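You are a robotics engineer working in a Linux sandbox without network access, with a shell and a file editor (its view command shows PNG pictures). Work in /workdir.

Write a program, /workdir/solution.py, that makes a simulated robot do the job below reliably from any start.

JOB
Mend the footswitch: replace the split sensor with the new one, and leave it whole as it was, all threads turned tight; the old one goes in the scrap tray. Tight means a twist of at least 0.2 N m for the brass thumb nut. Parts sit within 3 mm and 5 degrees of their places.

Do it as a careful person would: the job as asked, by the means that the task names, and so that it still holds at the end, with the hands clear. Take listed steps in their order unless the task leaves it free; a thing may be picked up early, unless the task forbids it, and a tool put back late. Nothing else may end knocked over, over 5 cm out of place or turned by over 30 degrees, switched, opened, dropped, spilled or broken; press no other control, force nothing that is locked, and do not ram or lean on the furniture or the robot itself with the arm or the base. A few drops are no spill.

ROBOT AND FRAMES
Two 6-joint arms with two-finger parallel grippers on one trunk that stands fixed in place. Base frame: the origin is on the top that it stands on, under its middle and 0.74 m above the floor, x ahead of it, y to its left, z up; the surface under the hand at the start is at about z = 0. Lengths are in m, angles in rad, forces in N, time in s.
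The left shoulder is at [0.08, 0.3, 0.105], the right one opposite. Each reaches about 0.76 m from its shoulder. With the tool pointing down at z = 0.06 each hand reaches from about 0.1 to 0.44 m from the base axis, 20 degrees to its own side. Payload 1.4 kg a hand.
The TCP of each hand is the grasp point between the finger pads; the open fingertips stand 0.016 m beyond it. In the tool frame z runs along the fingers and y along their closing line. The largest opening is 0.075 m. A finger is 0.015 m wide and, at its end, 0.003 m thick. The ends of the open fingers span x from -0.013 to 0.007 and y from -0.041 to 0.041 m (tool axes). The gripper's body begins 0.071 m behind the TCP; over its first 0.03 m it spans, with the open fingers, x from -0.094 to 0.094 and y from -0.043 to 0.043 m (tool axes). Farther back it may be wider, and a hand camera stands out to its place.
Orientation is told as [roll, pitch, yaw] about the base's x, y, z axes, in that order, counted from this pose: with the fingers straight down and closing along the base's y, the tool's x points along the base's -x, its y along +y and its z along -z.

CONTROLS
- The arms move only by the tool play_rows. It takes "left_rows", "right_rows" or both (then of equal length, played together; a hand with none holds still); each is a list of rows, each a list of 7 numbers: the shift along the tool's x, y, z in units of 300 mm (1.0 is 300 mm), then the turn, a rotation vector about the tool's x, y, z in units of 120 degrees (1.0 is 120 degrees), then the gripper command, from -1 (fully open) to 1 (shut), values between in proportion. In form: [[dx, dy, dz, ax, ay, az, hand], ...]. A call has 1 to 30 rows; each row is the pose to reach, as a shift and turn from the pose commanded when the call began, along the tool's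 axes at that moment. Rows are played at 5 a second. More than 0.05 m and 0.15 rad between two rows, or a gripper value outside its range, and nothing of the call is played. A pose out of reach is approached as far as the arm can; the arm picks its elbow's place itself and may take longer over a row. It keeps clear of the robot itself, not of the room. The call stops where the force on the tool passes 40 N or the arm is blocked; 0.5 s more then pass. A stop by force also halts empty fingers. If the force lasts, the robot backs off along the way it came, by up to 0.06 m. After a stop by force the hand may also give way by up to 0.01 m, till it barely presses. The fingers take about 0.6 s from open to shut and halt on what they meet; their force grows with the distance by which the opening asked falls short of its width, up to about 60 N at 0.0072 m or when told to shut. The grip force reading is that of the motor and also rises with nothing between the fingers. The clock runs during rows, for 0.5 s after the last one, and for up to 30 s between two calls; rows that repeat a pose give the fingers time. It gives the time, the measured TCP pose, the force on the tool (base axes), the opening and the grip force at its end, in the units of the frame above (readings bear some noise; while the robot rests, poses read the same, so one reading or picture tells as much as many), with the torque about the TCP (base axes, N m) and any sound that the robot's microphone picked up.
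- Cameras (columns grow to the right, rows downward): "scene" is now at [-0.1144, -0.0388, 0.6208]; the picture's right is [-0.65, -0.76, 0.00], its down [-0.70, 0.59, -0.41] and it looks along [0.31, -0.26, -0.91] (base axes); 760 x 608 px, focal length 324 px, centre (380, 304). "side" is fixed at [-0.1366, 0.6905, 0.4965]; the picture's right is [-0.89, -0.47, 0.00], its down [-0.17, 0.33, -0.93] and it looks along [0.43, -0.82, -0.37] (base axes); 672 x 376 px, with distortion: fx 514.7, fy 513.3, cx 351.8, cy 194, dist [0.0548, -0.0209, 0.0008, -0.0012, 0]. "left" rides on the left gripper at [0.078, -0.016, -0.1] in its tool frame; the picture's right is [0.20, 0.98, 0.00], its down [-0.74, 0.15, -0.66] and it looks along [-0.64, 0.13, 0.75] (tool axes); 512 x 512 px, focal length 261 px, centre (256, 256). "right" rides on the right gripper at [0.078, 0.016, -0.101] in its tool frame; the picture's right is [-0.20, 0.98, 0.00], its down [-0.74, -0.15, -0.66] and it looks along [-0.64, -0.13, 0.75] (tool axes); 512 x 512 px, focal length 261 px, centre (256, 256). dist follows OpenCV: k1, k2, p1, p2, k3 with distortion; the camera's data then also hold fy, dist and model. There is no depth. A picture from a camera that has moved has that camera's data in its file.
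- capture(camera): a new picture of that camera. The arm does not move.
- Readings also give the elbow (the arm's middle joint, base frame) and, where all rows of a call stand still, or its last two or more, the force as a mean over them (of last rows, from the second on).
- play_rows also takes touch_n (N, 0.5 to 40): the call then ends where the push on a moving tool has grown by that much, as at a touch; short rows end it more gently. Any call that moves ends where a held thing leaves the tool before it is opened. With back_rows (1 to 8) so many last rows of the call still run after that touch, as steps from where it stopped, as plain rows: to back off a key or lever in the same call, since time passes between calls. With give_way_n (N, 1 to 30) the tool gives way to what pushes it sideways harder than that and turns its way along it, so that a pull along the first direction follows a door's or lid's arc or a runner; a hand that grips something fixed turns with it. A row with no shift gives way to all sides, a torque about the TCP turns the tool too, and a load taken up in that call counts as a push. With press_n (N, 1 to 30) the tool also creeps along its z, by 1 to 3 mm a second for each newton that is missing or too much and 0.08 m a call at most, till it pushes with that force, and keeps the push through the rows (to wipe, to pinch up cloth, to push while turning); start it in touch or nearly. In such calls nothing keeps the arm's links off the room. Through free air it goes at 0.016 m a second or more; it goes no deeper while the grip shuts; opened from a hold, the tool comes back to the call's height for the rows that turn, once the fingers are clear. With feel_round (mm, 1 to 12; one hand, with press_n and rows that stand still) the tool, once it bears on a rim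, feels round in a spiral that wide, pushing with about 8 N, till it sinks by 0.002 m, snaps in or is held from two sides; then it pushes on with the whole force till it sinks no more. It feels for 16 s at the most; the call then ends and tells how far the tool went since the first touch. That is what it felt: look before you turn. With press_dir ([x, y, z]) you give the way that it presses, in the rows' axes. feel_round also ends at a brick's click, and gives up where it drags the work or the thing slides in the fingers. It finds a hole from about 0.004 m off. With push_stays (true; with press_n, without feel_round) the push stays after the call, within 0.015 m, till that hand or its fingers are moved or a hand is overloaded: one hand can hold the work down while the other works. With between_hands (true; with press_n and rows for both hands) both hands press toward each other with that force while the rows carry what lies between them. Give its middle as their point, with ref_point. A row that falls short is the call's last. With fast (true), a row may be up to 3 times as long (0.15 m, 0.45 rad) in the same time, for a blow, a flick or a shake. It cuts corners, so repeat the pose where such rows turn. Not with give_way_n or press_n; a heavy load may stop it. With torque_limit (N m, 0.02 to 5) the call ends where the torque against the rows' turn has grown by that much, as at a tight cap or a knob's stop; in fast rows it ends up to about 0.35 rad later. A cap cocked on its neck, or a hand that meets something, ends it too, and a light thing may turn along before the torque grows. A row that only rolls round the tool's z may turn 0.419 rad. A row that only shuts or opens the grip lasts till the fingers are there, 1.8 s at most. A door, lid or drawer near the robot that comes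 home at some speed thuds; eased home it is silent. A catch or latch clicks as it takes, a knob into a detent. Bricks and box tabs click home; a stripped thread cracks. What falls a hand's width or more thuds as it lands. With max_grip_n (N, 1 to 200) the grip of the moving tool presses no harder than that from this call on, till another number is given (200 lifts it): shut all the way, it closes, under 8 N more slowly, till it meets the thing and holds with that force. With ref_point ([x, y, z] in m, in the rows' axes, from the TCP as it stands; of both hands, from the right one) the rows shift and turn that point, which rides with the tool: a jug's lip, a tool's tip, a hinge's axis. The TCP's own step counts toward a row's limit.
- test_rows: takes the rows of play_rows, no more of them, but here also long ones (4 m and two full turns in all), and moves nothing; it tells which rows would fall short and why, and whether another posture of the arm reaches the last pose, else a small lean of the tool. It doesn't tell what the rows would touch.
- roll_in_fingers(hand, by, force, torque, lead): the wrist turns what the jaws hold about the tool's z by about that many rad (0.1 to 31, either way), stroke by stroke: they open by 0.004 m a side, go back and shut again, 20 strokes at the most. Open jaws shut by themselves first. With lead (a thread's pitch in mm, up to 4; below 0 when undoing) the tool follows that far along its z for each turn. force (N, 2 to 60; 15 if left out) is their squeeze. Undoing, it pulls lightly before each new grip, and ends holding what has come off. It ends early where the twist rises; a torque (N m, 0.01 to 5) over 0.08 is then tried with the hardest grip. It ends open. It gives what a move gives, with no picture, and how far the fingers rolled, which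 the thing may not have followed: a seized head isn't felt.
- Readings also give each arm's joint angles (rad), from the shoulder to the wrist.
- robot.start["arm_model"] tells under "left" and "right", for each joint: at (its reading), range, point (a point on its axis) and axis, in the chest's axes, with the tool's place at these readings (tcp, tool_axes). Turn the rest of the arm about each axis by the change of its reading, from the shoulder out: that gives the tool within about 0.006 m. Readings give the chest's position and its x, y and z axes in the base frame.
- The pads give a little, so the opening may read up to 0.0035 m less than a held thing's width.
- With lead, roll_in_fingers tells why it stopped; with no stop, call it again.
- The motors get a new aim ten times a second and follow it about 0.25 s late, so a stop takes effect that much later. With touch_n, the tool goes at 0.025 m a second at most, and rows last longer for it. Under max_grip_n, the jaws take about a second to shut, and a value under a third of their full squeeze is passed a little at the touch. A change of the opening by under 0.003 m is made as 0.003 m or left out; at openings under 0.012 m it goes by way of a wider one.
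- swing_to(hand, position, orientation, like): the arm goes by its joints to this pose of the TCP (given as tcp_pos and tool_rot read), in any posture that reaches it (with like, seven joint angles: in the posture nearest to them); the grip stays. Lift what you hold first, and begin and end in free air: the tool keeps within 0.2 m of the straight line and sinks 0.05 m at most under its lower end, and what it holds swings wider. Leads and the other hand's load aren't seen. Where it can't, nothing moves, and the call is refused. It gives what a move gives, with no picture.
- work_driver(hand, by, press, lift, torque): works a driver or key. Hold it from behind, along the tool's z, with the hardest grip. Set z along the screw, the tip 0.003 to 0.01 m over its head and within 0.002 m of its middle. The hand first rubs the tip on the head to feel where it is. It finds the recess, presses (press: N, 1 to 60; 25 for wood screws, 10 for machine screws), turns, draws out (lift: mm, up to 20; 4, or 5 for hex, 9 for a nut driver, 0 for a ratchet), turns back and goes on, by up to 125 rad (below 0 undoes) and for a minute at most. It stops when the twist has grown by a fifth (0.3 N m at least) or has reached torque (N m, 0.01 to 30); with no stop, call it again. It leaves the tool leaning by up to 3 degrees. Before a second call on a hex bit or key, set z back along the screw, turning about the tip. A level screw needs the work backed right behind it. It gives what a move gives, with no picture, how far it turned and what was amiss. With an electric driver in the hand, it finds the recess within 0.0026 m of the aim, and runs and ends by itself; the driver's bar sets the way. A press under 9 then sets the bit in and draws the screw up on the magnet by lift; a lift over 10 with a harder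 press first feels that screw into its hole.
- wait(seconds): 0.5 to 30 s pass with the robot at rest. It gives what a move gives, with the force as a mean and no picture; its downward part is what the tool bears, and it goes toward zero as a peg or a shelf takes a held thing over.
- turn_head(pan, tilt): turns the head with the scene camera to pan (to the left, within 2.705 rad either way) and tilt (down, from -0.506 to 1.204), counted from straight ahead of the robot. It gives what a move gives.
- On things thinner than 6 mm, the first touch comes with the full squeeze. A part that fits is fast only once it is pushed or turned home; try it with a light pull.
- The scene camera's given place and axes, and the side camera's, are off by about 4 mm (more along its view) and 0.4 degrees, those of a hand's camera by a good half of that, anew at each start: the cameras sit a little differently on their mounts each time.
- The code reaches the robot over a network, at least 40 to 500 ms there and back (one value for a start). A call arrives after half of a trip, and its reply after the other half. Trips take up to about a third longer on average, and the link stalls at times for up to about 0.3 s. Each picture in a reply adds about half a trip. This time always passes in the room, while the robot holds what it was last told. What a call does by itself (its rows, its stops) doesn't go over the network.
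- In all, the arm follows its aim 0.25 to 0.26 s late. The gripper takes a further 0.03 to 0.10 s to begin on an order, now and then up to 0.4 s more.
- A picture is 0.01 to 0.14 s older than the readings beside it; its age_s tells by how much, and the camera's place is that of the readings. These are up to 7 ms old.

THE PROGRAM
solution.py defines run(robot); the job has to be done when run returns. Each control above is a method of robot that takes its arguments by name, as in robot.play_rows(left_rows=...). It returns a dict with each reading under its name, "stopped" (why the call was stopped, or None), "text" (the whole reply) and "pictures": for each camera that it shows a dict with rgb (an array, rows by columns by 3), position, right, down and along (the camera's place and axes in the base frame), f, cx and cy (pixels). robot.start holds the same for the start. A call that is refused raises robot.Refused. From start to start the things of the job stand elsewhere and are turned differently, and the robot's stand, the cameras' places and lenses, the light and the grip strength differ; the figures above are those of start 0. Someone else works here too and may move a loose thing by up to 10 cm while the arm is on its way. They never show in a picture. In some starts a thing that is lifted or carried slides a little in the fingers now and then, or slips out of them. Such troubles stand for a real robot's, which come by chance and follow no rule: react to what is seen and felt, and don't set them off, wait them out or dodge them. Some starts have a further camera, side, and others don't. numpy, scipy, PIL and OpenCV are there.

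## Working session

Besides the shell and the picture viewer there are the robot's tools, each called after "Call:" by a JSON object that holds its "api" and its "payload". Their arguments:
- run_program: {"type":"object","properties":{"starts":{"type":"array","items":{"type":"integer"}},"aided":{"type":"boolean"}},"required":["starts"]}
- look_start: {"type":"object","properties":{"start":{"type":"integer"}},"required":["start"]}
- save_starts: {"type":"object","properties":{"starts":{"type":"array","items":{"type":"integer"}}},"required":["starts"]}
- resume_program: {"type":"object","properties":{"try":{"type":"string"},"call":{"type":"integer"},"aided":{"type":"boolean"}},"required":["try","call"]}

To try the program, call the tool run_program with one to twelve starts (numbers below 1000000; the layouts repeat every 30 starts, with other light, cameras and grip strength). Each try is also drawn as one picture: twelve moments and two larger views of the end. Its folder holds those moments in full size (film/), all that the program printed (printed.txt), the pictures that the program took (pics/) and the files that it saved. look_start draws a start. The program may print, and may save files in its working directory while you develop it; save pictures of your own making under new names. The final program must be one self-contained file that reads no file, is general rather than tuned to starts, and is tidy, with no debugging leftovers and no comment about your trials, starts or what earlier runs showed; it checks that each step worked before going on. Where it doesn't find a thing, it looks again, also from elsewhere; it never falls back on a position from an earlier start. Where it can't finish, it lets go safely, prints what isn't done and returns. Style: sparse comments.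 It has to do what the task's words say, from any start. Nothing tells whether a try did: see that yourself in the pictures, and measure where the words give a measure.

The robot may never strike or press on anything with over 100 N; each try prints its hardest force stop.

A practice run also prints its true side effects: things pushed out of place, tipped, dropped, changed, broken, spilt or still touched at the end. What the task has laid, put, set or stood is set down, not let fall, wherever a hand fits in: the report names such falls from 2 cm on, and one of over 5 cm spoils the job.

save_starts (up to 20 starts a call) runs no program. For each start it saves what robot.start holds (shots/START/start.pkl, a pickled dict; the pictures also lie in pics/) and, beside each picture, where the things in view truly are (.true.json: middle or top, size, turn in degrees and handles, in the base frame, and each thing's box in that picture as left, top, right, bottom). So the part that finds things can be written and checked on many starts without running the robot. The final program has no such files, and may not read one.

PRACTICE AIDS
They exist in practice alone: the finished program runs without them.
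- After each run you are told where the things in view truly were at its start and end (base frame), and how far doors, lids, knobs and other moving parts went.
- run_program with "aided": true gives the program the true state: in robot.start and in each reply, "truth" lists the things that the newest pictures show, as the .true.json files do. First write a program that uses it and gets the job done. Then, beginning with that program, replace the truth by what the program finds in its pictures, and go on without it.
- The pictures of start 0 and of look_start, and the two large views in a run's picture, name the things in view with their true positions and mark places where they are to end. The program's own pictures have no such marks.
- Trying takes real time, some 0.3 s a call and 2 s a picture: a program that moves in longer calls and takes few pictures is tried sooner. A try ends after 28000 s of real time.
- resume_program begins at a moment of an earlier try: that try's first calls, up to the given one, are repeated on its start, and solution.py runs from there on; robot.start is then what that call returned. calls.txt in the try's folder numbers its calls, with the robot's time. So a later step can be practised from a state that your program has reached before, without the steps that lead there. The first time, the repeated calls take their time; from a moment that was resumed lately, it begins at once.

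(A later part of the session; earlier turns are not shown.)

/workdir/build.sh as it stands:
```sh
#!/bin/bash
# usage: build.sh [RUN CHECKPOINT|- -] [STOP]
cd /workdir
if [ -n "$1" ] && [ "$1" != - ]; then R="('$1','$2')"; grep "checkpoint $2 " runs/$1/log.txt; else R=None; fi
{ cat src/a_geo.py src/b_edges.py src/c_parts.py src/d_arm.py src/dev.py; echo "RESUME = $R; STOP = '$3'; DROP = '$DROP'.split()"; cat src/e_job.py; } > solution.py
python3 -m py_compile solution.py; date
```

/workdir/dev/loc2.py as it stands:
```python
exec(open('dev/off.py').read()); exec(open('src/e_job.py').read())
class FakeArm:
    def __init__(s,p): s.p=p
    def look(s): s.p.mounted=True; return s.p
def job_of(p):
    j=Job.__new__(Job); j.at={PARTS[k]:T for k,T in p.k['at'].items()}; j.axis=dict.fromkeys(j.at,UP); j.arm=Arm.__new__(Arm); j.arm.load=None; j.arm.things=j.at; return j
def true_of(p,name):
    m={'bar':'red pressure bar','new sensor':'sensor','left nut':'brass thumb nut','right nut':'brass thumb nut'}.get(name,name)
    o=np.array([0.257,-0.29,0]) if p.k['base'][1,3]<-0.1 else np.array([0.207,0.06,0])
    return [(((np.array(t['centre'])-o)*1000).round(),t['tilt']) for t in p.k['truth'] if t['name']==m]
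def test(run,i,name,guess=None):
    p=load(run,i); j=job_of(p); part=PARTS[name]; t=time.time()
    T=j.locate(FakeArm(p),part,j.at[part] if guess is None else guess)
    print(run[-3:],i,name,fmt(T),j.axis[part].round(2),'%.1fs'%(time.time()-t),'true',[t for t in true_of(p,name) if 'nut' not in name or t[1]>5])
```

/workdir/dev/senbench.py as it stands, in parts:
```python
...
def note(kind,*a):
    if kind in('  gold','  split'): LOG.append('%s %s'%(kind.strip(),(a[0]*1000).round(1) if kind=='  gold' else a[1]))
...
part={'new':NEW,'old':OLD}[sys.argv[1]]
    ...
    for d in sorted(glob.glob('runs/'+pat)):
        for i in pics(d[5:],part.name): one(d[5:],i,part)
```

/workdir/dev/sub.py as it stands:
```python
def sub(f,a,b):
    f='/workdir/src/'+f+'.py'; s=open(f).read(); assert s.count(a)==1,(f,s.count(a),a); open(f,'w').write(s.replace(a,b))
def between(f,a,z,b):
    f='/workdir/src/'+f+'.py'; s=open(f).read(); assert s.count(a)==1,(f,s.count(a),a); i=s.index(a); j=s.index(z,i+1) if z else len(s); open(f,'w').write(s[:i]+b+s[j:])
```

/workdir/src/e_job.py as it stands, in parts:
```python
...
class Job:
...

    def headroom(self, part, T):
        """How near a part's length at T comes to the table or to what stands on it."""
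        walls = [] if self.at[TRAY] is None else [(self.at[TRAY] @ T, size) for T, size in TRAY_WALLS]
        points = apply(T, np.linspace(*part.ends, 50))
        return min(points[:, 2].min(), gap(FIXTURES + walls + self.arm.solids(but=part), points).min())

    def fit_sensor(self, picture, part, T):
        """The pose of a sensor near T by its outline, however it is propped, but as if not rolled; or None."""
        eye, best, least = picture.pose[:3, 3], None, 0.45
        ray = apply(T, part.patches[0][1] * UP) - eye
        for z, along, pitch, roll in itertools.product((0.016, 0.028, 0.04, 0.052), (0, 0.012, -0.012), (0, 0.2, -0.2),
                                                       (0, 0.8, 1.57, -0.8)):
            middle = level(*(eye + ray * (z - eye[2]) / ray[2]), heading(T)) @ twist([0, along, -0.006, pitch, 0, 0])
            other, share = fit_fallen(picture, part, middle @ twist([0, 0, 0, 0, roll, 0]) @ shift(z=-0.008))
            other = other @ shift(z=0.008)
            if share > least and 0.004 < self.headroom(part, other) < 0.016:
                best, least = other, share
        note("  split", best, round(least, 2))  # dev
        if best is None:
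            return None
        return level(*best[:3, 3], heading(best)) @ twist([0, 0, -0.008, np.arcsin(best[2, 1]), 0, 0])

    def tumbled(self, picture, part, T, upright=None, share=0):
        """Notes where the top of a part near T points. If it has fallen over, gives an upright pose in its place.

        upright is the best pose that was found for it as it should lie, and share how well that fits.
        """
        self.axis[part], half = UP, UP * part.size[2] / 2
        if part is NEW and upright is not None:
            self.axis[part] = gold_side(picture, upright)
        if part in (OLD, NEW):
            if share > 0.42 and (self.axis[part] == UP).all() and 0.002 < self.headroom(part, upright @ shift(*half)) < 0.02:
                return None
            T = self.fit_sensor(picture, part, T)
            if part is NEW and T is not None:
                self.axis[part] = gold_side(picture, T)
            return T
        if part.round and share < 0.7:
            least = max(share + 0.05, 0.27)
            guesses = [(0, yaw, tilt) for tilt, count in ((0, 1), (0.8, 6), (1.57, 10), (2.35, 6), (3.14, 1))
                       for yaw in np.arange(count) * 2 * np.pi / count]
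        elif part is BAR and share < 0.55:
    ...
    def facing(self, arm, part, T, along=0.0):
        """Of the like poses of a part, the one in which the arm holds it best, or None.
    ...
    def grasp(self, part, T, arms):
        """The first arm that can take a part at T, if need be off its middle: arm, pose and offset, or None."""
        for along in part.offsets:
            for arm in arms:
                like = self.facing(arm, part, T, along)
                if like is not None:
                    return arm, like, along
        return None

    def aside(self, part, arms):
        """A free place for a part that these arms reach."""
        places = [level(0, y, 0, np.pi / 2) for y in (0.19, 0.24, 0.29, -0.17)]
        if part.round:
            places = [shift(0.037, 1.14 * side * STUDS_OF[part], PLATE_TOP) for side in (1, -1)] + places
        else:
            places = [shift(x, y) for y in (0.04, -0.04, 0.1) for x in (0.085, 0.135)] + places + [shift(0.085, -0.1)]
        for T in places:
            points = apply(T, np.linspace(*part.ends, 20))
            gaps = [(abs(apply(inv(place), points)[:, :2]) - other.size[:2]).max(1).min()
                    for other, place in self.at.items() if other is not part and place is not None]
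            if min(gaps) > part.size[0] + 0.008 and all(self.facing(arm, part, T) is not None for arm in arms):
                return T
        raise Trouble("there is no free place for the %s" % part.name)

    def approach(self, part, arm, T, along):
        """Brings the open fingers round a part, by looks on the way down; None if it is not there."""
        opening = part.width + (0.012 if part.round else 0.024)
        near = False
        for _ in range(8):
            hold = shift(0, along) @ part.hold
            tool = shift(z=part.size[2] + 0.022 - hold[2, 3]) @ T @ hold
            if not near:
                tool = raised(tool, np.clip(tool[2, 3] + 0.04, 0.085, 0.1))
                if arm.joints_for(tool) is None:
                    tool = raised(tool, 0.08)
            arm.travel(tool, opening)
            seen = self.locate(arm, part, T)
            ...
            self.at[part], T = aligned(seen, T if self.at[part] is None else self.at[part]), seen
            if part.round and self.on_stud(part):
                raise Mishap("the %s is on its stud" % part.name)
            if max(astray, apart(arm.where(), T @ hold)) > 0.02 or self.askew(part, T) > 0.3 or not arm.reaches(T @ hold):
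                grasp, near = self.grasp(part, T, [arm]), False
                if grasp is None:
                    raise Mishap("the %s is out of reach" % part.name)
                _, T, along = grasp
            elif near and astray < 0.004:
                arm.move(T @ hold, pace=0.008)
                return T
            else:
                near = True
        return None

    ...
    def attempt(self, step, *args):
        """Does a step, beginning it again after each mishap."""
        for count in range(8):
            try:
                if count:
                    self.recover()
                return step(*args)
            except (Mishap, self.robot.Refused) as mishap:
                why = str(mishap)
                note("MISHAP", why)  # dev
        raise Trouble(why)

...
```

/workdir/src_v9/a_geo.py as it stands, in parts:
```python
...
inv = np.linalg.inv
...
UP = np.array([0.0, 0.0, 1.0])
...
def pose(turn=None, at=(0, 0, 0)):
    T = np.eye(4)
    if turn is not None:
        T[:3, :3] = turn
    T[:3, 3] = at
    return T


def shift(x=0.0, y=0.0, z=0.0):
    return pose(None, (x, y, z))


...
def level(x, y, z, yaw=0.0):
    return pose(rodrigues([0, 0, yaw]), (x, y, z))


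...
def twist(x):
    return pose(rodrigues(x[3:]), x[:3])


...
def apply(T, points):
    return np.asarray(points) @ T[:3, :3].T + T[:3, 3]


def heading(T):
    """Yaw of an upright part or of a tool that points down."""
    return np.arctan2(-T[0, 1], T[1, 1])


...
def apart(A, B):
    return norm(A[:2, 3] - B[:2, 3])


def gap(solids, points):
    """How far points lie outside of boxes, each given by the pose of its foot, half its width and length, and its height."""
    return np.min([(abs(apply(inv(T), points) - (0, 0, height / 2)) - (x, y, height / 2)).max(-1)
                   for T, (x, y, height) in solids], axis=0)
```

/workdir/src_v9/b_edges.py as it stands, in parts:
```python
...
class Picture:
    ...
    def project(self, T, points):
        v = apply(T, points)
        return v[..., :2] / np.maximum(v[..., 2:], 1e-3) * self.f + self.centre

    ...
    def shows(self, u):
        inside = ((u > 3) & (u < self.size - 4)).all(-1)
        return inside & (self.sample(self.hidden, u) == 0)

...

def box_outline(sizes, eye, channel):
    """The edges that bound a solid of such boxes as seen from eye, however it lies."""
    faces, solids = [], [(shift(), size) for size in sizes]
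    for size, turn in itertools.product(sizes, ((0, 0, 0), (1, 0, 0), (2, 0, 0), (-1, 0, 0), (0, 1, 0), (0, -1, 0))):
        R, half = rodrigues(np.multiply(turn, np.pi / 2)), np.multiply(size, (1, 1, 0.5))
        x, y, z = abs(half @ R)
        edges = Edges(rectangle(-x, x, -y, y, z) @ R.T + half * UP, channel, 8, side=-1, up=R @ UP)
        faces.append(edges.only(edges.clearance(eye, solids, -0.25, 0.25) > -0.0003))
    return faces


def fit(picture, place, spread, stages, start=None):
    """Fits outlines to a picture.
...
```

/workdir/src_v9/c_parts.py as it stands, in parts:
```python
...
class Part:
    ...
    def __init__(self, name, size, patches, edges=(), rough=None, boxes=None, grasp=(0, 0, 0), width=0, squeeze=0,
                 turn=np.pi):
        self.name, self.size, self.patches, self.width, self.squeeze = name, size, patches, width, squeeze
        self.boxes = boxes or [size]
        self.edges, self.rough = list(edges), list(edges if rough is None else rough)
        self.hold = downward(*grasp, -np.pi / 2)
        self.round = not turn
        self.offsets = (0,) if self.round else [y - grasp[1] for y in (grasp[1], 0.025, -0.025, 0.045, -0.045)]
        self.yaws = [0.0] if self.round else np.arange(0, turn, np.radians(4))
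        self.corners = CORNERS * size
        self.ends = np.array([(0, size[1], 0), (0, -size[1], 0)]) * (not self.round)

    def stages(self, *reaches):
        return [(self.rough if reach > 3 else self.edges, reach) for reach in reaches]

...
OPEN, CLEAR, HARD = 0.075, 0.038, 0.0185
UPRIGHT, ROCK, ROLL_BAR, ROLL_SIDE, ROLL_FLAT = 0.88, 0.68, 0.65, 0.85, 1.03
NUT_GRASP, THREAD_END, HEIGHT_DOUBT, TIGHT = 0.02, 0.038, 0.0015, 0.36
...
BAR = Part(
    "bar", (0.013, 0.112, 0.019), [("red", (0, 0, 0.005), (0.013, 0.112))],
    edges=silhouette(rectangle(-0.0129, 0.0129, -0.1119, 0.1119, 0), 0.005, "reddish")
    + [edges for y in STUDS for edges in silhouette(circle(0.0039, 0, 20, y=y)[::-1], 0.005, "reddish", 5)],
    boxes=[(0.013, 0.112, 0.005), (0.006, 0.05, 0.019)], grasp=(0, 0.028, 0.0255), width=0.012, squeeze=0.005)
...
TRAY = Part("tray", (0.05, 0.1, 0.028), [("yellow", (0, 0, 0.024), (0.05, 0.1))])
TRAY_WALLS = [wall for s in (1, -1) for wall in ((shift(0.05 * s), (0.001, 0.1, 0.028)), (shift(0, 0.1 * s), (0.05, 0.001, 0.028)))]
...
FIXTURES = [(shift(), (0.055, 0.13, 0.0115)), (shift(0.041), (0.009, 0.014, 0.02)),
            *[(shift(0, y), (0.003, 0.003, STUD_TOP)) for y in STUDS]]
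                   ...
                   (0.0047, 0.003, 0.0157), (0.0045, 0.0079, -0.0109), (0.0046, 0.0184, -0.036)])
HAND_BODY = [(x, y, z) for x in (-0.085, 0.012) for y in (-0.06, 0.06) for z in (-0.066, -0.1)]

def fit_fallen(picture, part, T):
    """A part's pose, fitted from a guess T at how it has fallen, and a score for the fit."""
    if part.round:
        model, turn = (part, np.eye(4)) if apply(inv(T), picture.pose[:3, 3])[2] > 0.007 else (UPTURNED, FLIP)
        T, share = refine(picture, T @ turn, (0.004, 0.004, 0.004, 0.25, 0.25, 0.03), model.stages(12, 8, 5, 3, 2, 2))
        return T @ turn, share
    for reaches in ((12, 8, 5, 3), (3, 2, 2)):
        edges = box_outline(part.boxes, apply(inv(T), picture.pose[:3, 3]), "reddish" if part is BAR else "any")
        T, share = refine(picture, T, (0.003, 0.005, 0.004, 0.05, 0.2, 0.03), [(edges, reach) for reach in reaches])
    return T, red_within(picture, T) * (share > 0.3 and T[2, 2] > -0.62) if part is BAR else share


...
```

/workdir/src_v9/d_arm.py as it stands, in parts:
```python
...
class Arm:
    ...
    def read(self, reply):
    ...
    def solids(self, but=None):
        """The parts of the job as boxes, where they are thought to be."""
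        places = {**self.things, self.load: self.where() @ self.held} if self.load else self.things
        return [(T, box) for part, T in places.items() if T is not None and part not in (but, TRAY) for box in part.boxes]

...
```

```bash
cd /workdir && python3 - <<'E'
exec(open('/workdir/dev/sub.py').read())
sub('b_edges','def box_outline(sizes, eye, channel):','def box_outline(sizes, eye, channel, step):')
sub('b_edges','channel, 8, side=-1, up=R @ UP)','channel, 8, side=-1, step=step, up=R @ UP)')
sub('c_parts','''    for reaches in ((12, 8, 5, 3), (3, 2, 2)):
        edges = box_outline(part.boxes, apply(inv(T), picture.pose[:3, 3]), "reddish" if part is BAR else "any")
''','''    channel, step = ("reddish", 0.003) if part is BAR else ("any", (0.001, 0.004, 0.001))
    for reaches in ((12, 8, 5, 3), (3, 2, 2)):
        edges = box_outline(part.boxes, apply(inv(T), picture.pose[:3, 3]), channel, step)
''')
between('e_job','    def fit_sensor(','    def tumbled(','''    def fit_sensor(self, picture, part, T):
        """The pose of a sensor near T by its outline, however it is propped, but as if not rolled; or None."""
        eye, half = picture.pose[:3, 3], shift(z=part.size[2] / 2)
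        ray = apply(T, part.patches[0][1] * UP) - eye
        guesses = [level(*(eye + ray * (z - eye[2]) / ray[2]), heading(T)) @ twist([0, 0, -0.006, pitch, 0, 0])
                   @ twist([0, 0, 0, 0, roll, 0]) for z, pitch, roll
                   in itertools.product((0.016, 0.028, 0.04, 0.052), (0, 0.2, -0.2), (0, 0.8, 1.57, -0.8))]
        fits = []
        for _ in range(2):
            for guess in guesses:
                other, share = fit_fallen(picture, part, guess @ inv(half))
                fits.append((other @ half, share * (1 if 0.004 < self.headroom(part, other @ half) < 0.016 else 0.6)))
            fits.sort(key=lambda fit: -fit[1])
            guesses = [middle @ shift(0, along) for middle, _ in fits[:6] for along in np.arange(-0.044, 0.045, 0.008)]
        best, share = fits[0]
        note("  split", best, round(share, 2))  # dev
        if share < 0.45:
            return None
        return level(*best[:3, 3], heading(best)) @ twist([0, 0, 0, np.arcsin(best[2, 1]), 0, 0]) @ inv(half)

''')
E
./build.sh - -; sed -i 's/for i in pics(d\[5:\],part.name): one/for i in pics(d[5:],part.name)[:int(__import__("os").environ.get("N",99))]: one/' dev/senbench.py
N=18 python3 dev/senbench.py old 036_start108 034_start106 034_start119 > /tmp/old.txt 2>&1 & N=16 python3 dev/senbench.py old 036_start131 034_start122 034_start144 > /tmp/old2.txt 2>&1; wait; cat /tmp/old.txt /tmp/old2.txt | grep "split\|tilt [1-9]" | sed 's/axis \[0. 0. 1.\]//'
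```

```text
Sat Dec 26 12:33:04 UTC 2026
036 108 35 spl [1.3 -24.2 28.6|-11.8 0.0 -0.1] err [0. 1. 1.] tilt 13  split 0.72
036 108 36 spl [1.8 -32.2 27.3|-11.7 0.0 0.0] err [ 1. -7.  0.] tilt 13  split 0.74
036 108 37 spl [1.7 -27.0 26.5|-11.7 0.0 -0.3] err [ 1. -1. -1.] tilt 13  split 0.91
036 108 38 spl [3.2 34.2 28.5|10.9 0.0 0.5] err [ 2. 57.  1.] tilt 13  split 0.88
036 108 39 spl [1.8 -26.3 30.1|-9.3 0.0 0.1] err [ 1. -1.  3.] tilt 13  split 0.74
036 108 40 spl [1.5 -25.5 25.9|-13.5 0.0 -0.6] err [ 1.  0. -1.] tilt 13  split 0.87
036 108 41 spl [-1.1 8.0 43.3|-13.1 0.0 -0.6] err [-2. 34. 16.] tilt 13  split 0.8
036 108 42 spl [1.7 -27.8 27.6|-10.9 0.0 -0.2] err [ 1. -2.  0.] tilt 13  split 0.76
036 108 43 spl [0.7 -12.8 30.0|-11.8 0.0 -0.3] err [-0. 13.  3.] tilt 13  split 0.8
036 108 44 spl [1.9 -25.6 30.8|-8.7 0.0 0.3] err [ 1. -0.  4.] tilt 13  split 0.67
036 108 45 spl [1.4 -24.1 31.2|-9.9 0.0 -0.4] err [0. 1. 4.] tilt 13  split 0.76
036 108 46 spl [0.1 0.7 28.8|11.4 0.0 5.2] err [-1. 23.  2.] tilt 13  split 0.58
036 108 47 spl [1.4 -35.5 30.2|-10.7 0.0 0.0] err [  0. -10.   3.] tilt 13  split 0.91
036 108 48 spl [1.6 -25.0 27.7|-13.3 0.0 -0.3] err [1. 1. 0.] tilt 13  split 0.83
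036 108 49 spl [0.7 -6.7 31.2|-14.1 0.0 -0.8] err [-0. 19.  4.] tilt 13  split 0.7
036 108 50 spl [1.1 -25.3 28.3|-12.2 0.0 -0.4] err [0. 0. 1.] tilt 13  split 0.8
034 106 52 spl [-22.6 -148.8 22.9|-9.8 0.0 9.1] err [-1.  8. -2.] tilt 11  split 0.74
034 106 53 spl [-18.6 -155.5 25.4|-0.7 0.0 6.9] err [ 1. -1.  0.] tilt 11  split 0.58
034 106 54 spl [-18.3 -156.6 21.3|-1.7 0.0 11.0] err [ 2. -2. -4.] tilt 11  split 0.41
034 106 55 spl [-20.1 -154.9 25.1|-9.8 0.0 4.9] err [-0.  0. -0.] tilt 11  split 0.81
034 106 56 spl [-20.6 -152.0 35.4|-2.0 0.1 4.7] err [-1.  2. 10.] tilt 11 
034 106 57 spl None err None tilt 11  split 0.0
034 106 58 spl None err None tilt 11  split 0.0
034 106 59 spl [-21.6 -154.3 27.7|-7.3 0.0 5.8] err [-2.  1.  3.] tilt 11  split 0.55
034 106 60 spl [-23.6 -156.1 23.9|-10.9 0.0 5.2] err [-4. -1. -1.] tilt 11  split 0.91
034 106 61 spl [-19.8 -154.6 26.5|-9.4 0.0 5.0] err [0. 1. 1.] tilt 11  split 0.82
034 106 62 spl [-19.9 -154.5 26.8|-9.1 0.0 5.0] err [0. 1. 2.] tilt 11  split 0.78
034 119 54 spl None err None tilt 99  split 0.38
034 119 55 spl [15.8 -130.7 25.5|-1.6 0.0 -5.6] err [ 1.  1. -1.] tilt 99  split 0.62
034 119 56 spl [18.0 -133.5 29.6|-6.4 0.0 -10.4] err [ 3. -2.  4.] tilt 99 
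034 119 57 spl [11.5 -132.0 38.1|-4.1 0.0 -6.7] err [-3. -0. 12.] tilt 99  split 0.73
034 119 58 spl [-1.9 -165.5 27.4|12.4 0.0 -1.7] err [-17. -36.   1.] tilt 99  split 0.63
034 119 59 spl None err None tilt 99  split 0.0
034 119 60 spl [14.4 -133.7 28.7|-8.9 0.0 -8.9] err [-0. -1.  3.] tilt 99  split 0.54
034 119 61 spl [12.4 -136.4 40.0|-2.8 0.0 -7.2] err [-3. -5. 14.] tilt 99  split 0.7
036 131 35 spl [15.0 -104.0 34.1|-11.6 0.0 -3.8] err [-2.  4. 10.] tilt 65  split 0.52
036 131 36 spl [15.2 -107.0 28.3|-11.3 0.0 -3.5] err [-2.  1.  4.] tilt 65  split 0.77
036 131 37 spl [10.7 -219.5 26.6|-0.6 0.0 -1.8] err [  -6. -113.    3.] tilt 65  split 0.68
036 131 38 spl None err None tilt 65  split 0.16
036 131 39 spl [10.8 -144.1 43.9|-11.7 0.0 -3.1] err [ -6. -36.  20.] tilt 65  split 0.64
036 131 40 spl [15.4 -107.2 20.7|-3.6 0.0 -2.9] err [-2. -1. -3.] tilt 65  split 0.79
036 131 41 spl [16.1 -133.1 26.3|-7.3 0.0 -3.3] err [ -1. -26.   2.] tilt 65  split 0.59
036 131 42 spl [18.5 -107.7 25.4|8.0 -0.0 172.5] err [ 1. -1.  1.] tilt 107  split 0.68
036 131 43 spl [13.2 -140.6 35.5|7.4 0.0 172.6] err [ -5. -34.  11.] tilt 107  split 0.62
036 131 44 spl [17.6 -109.7 28.9|8.6 0.0 172.2] err [-0. -3.  5.] tilt 107  split 0.58
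036 131 45 spl [18.3 -107.6 25.5|8.1 0.0 172.4] err [ 0. -0.  1.] tilt 107  split 0.68
036 131 46 spl [12.5 -144.1 37.1|6.0 0.0 172.8] err [ -5. -37.  13.] tilt 107  split 0.62
036 131 47 spl [19.7 -98.7 23.1|10.2 0.0 172.0] err [ 2.  9. -1.] tilt 107  split 0.57
036 131 48 spl [18.6 -105.4 25.2|9.0 0.0 172.2] err [1. 2. 1.] tilt 107  split 0.64
034 122 52 spl [3.8 -127.5 38.0|10.9 0.0 0.7] err [1. 1. 1.] tilt 11  split 0.72
034 122 53 spl [4.6 -123.6 37.8|8.2 0.0 0.1] err [2. 5. 1.] tilt 11  split 0.72
034 122 54 spl [6.7 -121.2 33.8|7.4 0.0 -1.0] err [ 4.  8. -3.] tilt 11  split 0.55
034 122 55 spl [-7.8 -129.5 11.0|0.0 -0.0 7.2] err [-11.   1. -26.] tilt 11  split 0.4
034 122 56 spl [0.0 -122.9 32.3|9.0 0.0 0.8] err [-3.  6. -5.] tilt 11  split 0.51
034 122 57 spl [4.4 -129.5 35.6|10.4 0.0 0.1] err [ 1. -1. -2.] tilt 11  split 0.59
034 122 58 spl None err None tilt 11  split 0.0
034 122 59 spl [4.4 -128.2 36.6|9.9 0.0 -0.2] err [ 1.  0. -1.] tilt 11  split 0.6
034 122 60 spl [0.1 -90.4 42.8|9.4 0.0 1.0] err [-3. 38.  6.] tilt 11  split 0.67
034 122 61 spl [3.2 -128.5 37.8|11.7 0.0 0.5] err [ 0. -0.  1.] tilt 11  split 0.77
034 122 62 spl [3.3 -128.6 36.3|10.6 0.0 1.0] err [ 0. -0. -1.] tilt 11  split 0.74
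034 144 50 spl [8.8 -144.2 25.1|-5.6 0.0 -8.8] err [-0. -3. -3.] tilt 54  split 0.69
034 144 51 spl [9.9 -142.5 26.0|-7.7 0.0 -8.5] err [ 1. -1. -2.] tilt 54  split 0.74
034 144 52 spl [8.9 -142.0 29.0|-7.8 0.0 -8.6] err [ 0. -1.  1.] tilt 54  split 0.76
034 144 53 spl [9.3 -141.8 26.8|-7.8 0.0 -8.7] err [ 0. -1. -1.] tilt 54  split 0.69
034 144 54 spl None err None tilt 54  split 0.29
034 144 55 spl [8.2 -143.2 29.4|-3.7 0.0 -6.9] err [-1. -3.  1.] tilt 54  split 0.71
034 144 56 spl None err None tilt 54  split 0.31
034 144 57 spl [5.5 -141.3 31.9|-0.8 0.0 -4.8] err [-4. -1.  4.] tilt 54  split 0.77
```

```bash
cd /workdir && python3 - <<'E'
exec(open('/workdir/dev/sub.py').read())
between('e_job','    def fit_sensor(','    def tumbled(','''    def fit_sensor(self, picture, part, T):
        """The pose of a sensor near T by its outline, however it is propped, but as if not rolled; or None."""
        eye, half = picture.pose[:3, 3], shift(z=part.size[2] / 2)
        ray = apply(T, part.patches[0][1] * UP) - eye
        places = [level(*(eye + ray * (z - eye[2]) / ray[2]), heading(T)) @ twist([0, 0, -0.006, pitch, 0, 0])
                  for z, pitch in itertools.product((0.016, 0.028, 0.04, 0.052), (0, 0.2, -0.2))]
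        last = places[0] if self.at[part] is None else self.at[part] @ half
        guesses = [place @ twist([0, 0, 0, 0, roll, 0]) for place in (*places, last) for roll in (0, 0.8, 1.57, -0.8)]
        fits = []
        for _ in range(2):
            for guess in guesses:
                other, share = fit_fallen(picture, part, guess @ inv(half))
                line = apply(other @ half, np.linspace(*part.ends, 50))
                in_view = picture.shows(picture.project(inv(picture.pose), line)).mean()
                score = share * (0.6 + 0.4 * in_view) - min(3 * apart(other @ half, last), 0.1)
                fits.append((other @ half, score * (1 if 0.004 < self.headroom(part, line) < 0.016 else 0.6)))
            fits.sort(key=lambda fit: -fit[1])
            guesses = [middle @ shift(0, along) for middle, _ in fits[:5] for along in np.arange(-0.044, 0.045, 0.008)]
        best, score = fits[0]
        note("  split", best, round(score, 2))  # dev
        if score < 0.33:
            return None
        return level(*best[:3, 3], heading(best)) @ twist([0, 0, 0, np.arcsin(best[2, 1]), 0, 0]) @ inv(half)

''')
between('e_job','    def headroom(','    def fit_sensor(','''    def headroom(self, part, line):
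        """How near a part's middle line comes to the table or to what stands on it."""
        walls = [] if self.at[TRAY] is None else [(self.at[TRAY] @ T, size) for T, size in TRAY_WALLS]
        return min(line[:, 2].min(), gap(FIXTURES + walls + self.arm.solids(but=part), line).min())

''')
sub('e_job','''            if share > 0.42 and (self.axis[part] == UP).all() and 0.002 < self.headroom(part, upright @ shift(*half)) < 0.02:
                return None
''','''            if share > 0.42 and (self.axis[part] == UP).all():
                if 0.002 < self.headroom(part, apply(upright, part.line + half)) < 0.02:
                    return None
''')
sub('e_job','line = apply(other @ half, np.linspace(*part.ends, 50))','line = apply(other @ half, part.line)')
sub('e_job','points = apply(T, np.linspace(*part.ends, 20))','points = apply(T, part.line)')
sub('c_parts','''* (not self.round)

''','''* (not self.round)
        self.line = np.linspace(*self.ends, 50)

''')
between('e_job','''        for along in part.offsets:
            for arm in arms:''','    def aside(','''        options = [(arm, self.facing(arm, part, T, along), along) for along in part.offsets for arm in arms]

        def crowded(option):
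            arm, like, along = option
            jaws = apply(like @ shift(0, along) @ part.hold, JAWS)
            return not part.round and gap(FIXTURES[1:] + arm.solids(but=part), jaws).min() < 0.004

        return min((option for option in options if option[1] is not None), key=crowded, default=None)

''')
sub('c_parts','HAND_BODY =','''JAWS = [(x, y, 0.014) for x in (-0.014, -0.007, 0, 0.007) for y in np.linspace(-0.024, 0.024, 13)]
HAND_BODY =''')
sub('e_job','''        near = False
        for _ in range(8):''','''        near = False
        for count in range(10):''')
sub('e_job','elif near and astray < 0.004:','elif near and astray < 0.003 + 0.001 * count:')
sub('c_parts','0.85, 1.03','0.85, 1.12')
sub('e_job','''        for count in range(8):
            try:''','''        for count in range(12):
            try:''')
E
./build.sh - -
N=14 python3 dev/senbench.py old 036_start108 034_start106 034_start119 > /tmp/old.txt 2>&1 & N=14 python3 dev/senbench.py old 036_start131 034_start122 034_start144 > /tmp/old2.txt 2>&1; wait; cat /tmp/old.txt /tmp/old2.txt | grep "split\|tilt [1-9]" | sed 's/axis \[0. 0. 1.\]//'
```

```text
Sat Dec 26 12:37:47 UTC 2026
036 108 35 spl [1.3 -24.2 28.6|-11.8 0.0 -0.1] err [0. 1. 1.] tilt 13  split 0.62
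036 108 36 spl [1.2 -23.8 30.3|-9.6 0.0 0.1] err [0. 2. 3.] tilt 13  split 0.73
036 108 37 spl [1.7 -27.0 26.5|-11.7 0.0 -0.3] err [ 1. -1. -1.] tilt 13  split 0.88
036 108 38 spl [1.3 -25.4 28.0|-12.5 0.0 -0.4] err [0. 0. 1.] tilt 13  split 0.85
036 108 39 spl [-0.6 3.9 42.4|-12.7 0.0 -0.7] err [-2. 30. 15.] tilt 13  split 0.73
036 108 40 spl [1.5 -25.5 25.9|-13.5 0.0 -0.6] err [ 1.  0. -1.] tilt 13  split 0.81
036 108 41 spl [1.2 -26.6 28.2|-11.5 0.0 -0.2] err [ 0. -1.  1.] tilt 13  split 0.75
036 108 42 spl [-0.6 4.0 42.0|-13.1 0.0 -0.6] err [-2. 30. 15.] tilt 13  split 0.75
036 108 43 spl [1.5 -34.4 27.5|-14.5 0.0 -0.8] err [ 1. -8.  0.] tilt 13  split 0.76
036 108 44 spl [-0.9 7.2 42.3|-15.2 0.0 -1.2] err [-2. 33. 15.] tilt 13  split 0.75
036 108 45 spl [1.4 -25.4 28.2|-13.9 0.0 -0.3] err [0. 1. 1.] tilt 13  split 0.78
036 108 46 spl [1.4 -23.9 30.3|-10.2 0.0 0.2] err [0. 2. 3.] tilt 13  split 0.7
034 106 52 spl [-22.6 -148.8 22.9|-9.8 0.0 9.1] err [-1.  8. -2.] tilt 11  split 0.56
034 106 53 spl [-18.6 -155.5 25.4|-0.7 0.0 6.9] err [ 1. -1.  0.] tilt 11  split 0.43
034 106 54 spl [-18.3 -156.6 21.3|-1.7 0.0 11.0] err [ 2. -2. -4.] tilt 11  split 0.33
034 106 55 spl [-20.1 -154.9 25.1|-9.8 0.0 4.9] err [-0.  0. -0.] tilt 11  split 0.71
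034 106 56 spl [-20.6 -152.0 35.4|-2.0 0.1 4.7] err [-1.  2. 10.] tilt 11 
034 106 57 spl None err None tilt 11  split 0.0
034 106 58 spl None err None tilt 11  split 0.0
034 106 59 spl [-21.6 -154.3 27.7|-7.3 0.0 5.8] err [-2.  1.  3.] tilt 11  split 0.45
034 106 60 spl [-23.6 -156.1 23.9|-10.9 0.0 5.2] err [-4. -1. -1.] tilt 11  split 0.5
034 106 61 spl [-19.8 -154.6 26.5|-9.4 0.0 5.0] err [0. 1. 1.] tilt 11  split 0.72
034 106 62 spl [-19.9 -154.5 26.8|-9.1 0.0 5.0] err [0. 1. 2.] tilt 11  split 0.68
034 119 54 spl None err None tilt 99  split 0.19
034 119 55 spl [15.7 -132.8 27.1|-2.5 0.0 -6.0] err [ 1. -1.  1.] tilt 99  split 0.43
034 119 56 spl [18.0 -133.5 29.6|-6.4 0.0 -10.4] err [ 3. -2.  4.] tilt 99 
034 119 57 spl [15.5 -132.0 26.8|-3.1 0.0 -6.3] err [ 1. -1.  1.] tilt 99  split 0.62
034 119 58 spl [-3.3 -153.5 29.6|11.2 0.0 -2.1] err [-18. -24.   3.] tilt 99  split 0.37
034 119 59 spl None err None tilt 99  split 0.0
034 119 60 spl [14.4 -133.7 28.7|-8.9 0.0 -8.9] err [-0. -1.  3.] tilt 99  split 0.41
034 119 61 spl [12.4 -136.4 40.0|-2.8 0.0 -7.2] err [-3. -5. 14.] tilt 99  split 0.6
036 131 35 spl [15.0 -104.0 34.1|-11.6 0.0 -3.8] err [-2.  4. 10.] tilt 65  split 0.42
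036 131 36 spl [15.2 -107.0 28.3|-11.3 0.0 -3.5] err [-2.  1.  4.] tilt 65  split 0.74
036 131 37 spl [18.0 -107.4 26.6|-8.3 0.0 -3.3] err [ 1. -0.  3.] tilt 65  split 0.74
036 131 38 spl None err None tilt 65  split 0.2
036 131 39 spl [10.8 -144.1 43.9|-11.7 0.0 -3.1] err [ -6. -36.  20.] tilt 65  split 0.48
036 131 40 spl [15.4 -107.2 20.7|-3.6 0.0 -2.9] err [-2. -1. -3.] tilt 65  split 0.75
036 131 41 spl [17.8 -107.3 26.2|-8.2 0.0 -3.4] err [ 1. -0.  2.] tilt 65  split 0.75
036 131 42 spl [18.5 -107.7 25.4|8.0 0.0 172.5] err [ 1. -1.  1.] tilt 107  split 0.67
036 131 43 spl [18.3 -107.7 26.0|8.1 0.0 172.4] err [ 0. -1.  2.] tilt 107  split 0.79
036 131 44 spl [17.6 -109.7 28.9|8.6 0.0 172.2] err [-0. -3.  5.] tilt 107  split 0.48
036 131 45 spl [18.2 -107.5 27.3|8.7 0.0 172.3] err [ 0. -0.  3.] tilt 107  split 0.69
036 131 46 spl [18.5 -107.8 24.2|7.1 0.0 172.5] err [ 1. -1.  0.] tilt 107  split 0.79
034 122 52 spl [3.8 -127.5 38.0|10.9 0.0 0.7] err [1. 1. 1.] tilt 11  split 0.52
034 122 53 spl [4.6 -123.6 37.8|8.2 0.0 0.1] err [2. 5. 1.] tilt 11  split 0.54
034 122 54 spl [6.7 -121.2 33.8|7.4 0.0 -1.0] err [ 4.  8. -3.] tilt 11  split 0.45
034 122 55 spl [-7.8 -129.5 11.0|0.0 -0.0 7.2] err [-11.   1. -26.] tilt 11  split 0.22
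034 122 56 spl [0.0 -122.9 32.3|9.0 0.0 0.8] err [-3.  6. -5.] tilt 11  split 0.34
034 122 57 spl [4.4 -129.5 35.6|10.4 0.0 0.1] err [ 1. -1. -2.] tilt 11  split 0.49
034 122 58 spl None err None tilt 11  split 0.0
034 122 59 spl [4.4 -128.2 36.6|9.9 0.0 -0.2] err [ 1.  0. -1.] tilt 11  split 0.48
034 122 60 spl [0.1 -90.4 42.8|9.4 0.0 1.0] err [-3. 38.  6.] tilt 11  split 0.54
034 122 61 spl [3.2 -128.5 37.8|11.7 0.0 0.5] err [ 0. -0.  1.] tilt 11  split 0.75
034 122 62 spl [3.3 -128.6 36.3|10.6 0.0 1.0] err [ 0. -0. -1.] tilt 11  split 0.73
034 144 50 spl [8.8 -144.2 25.1|-5.6 0.0 -8.8] err [-0. -3. -3.] tilt 54  split 0.52
034 144 51 spl [9.9 -142.5 26.0|-7.7 0.0 -8.5] err [ 1. -1. -2.] tilt 54  split 0.6
034 144 52 spl [8.9 -142.0 29.0|-7.8 0.0 -8.6] err [ 0. -1.  1.] tilt 54  split 0.66
034 144 53 spl [9.3 -141.8 26.8|-7.8 0.0 -8.7] err [ 0. -1. -1.] tilt 54  split 0.59
034 144 54 spl None err None tilt 54  split 0.21
034 144 55 spl [3.6 -135.0 39.2|7.4 0.0 -2.4] err [-5.  4. 11.] tilt 54  split 0.55
034 144 56 spl None err None tilt 54  split 0.14
034 144 57 spl [5.5 -141.3 31.9|-0.8 0.0 -4.8] err [-4. -1.  4.] tilt 54  split 0.65
```

```bash
cd /workdir && DROP="sensor" ./build.sh - -; rm -rf src_v9; cp -r src src_v9
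```

```text
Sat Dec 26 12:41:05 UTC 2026
```

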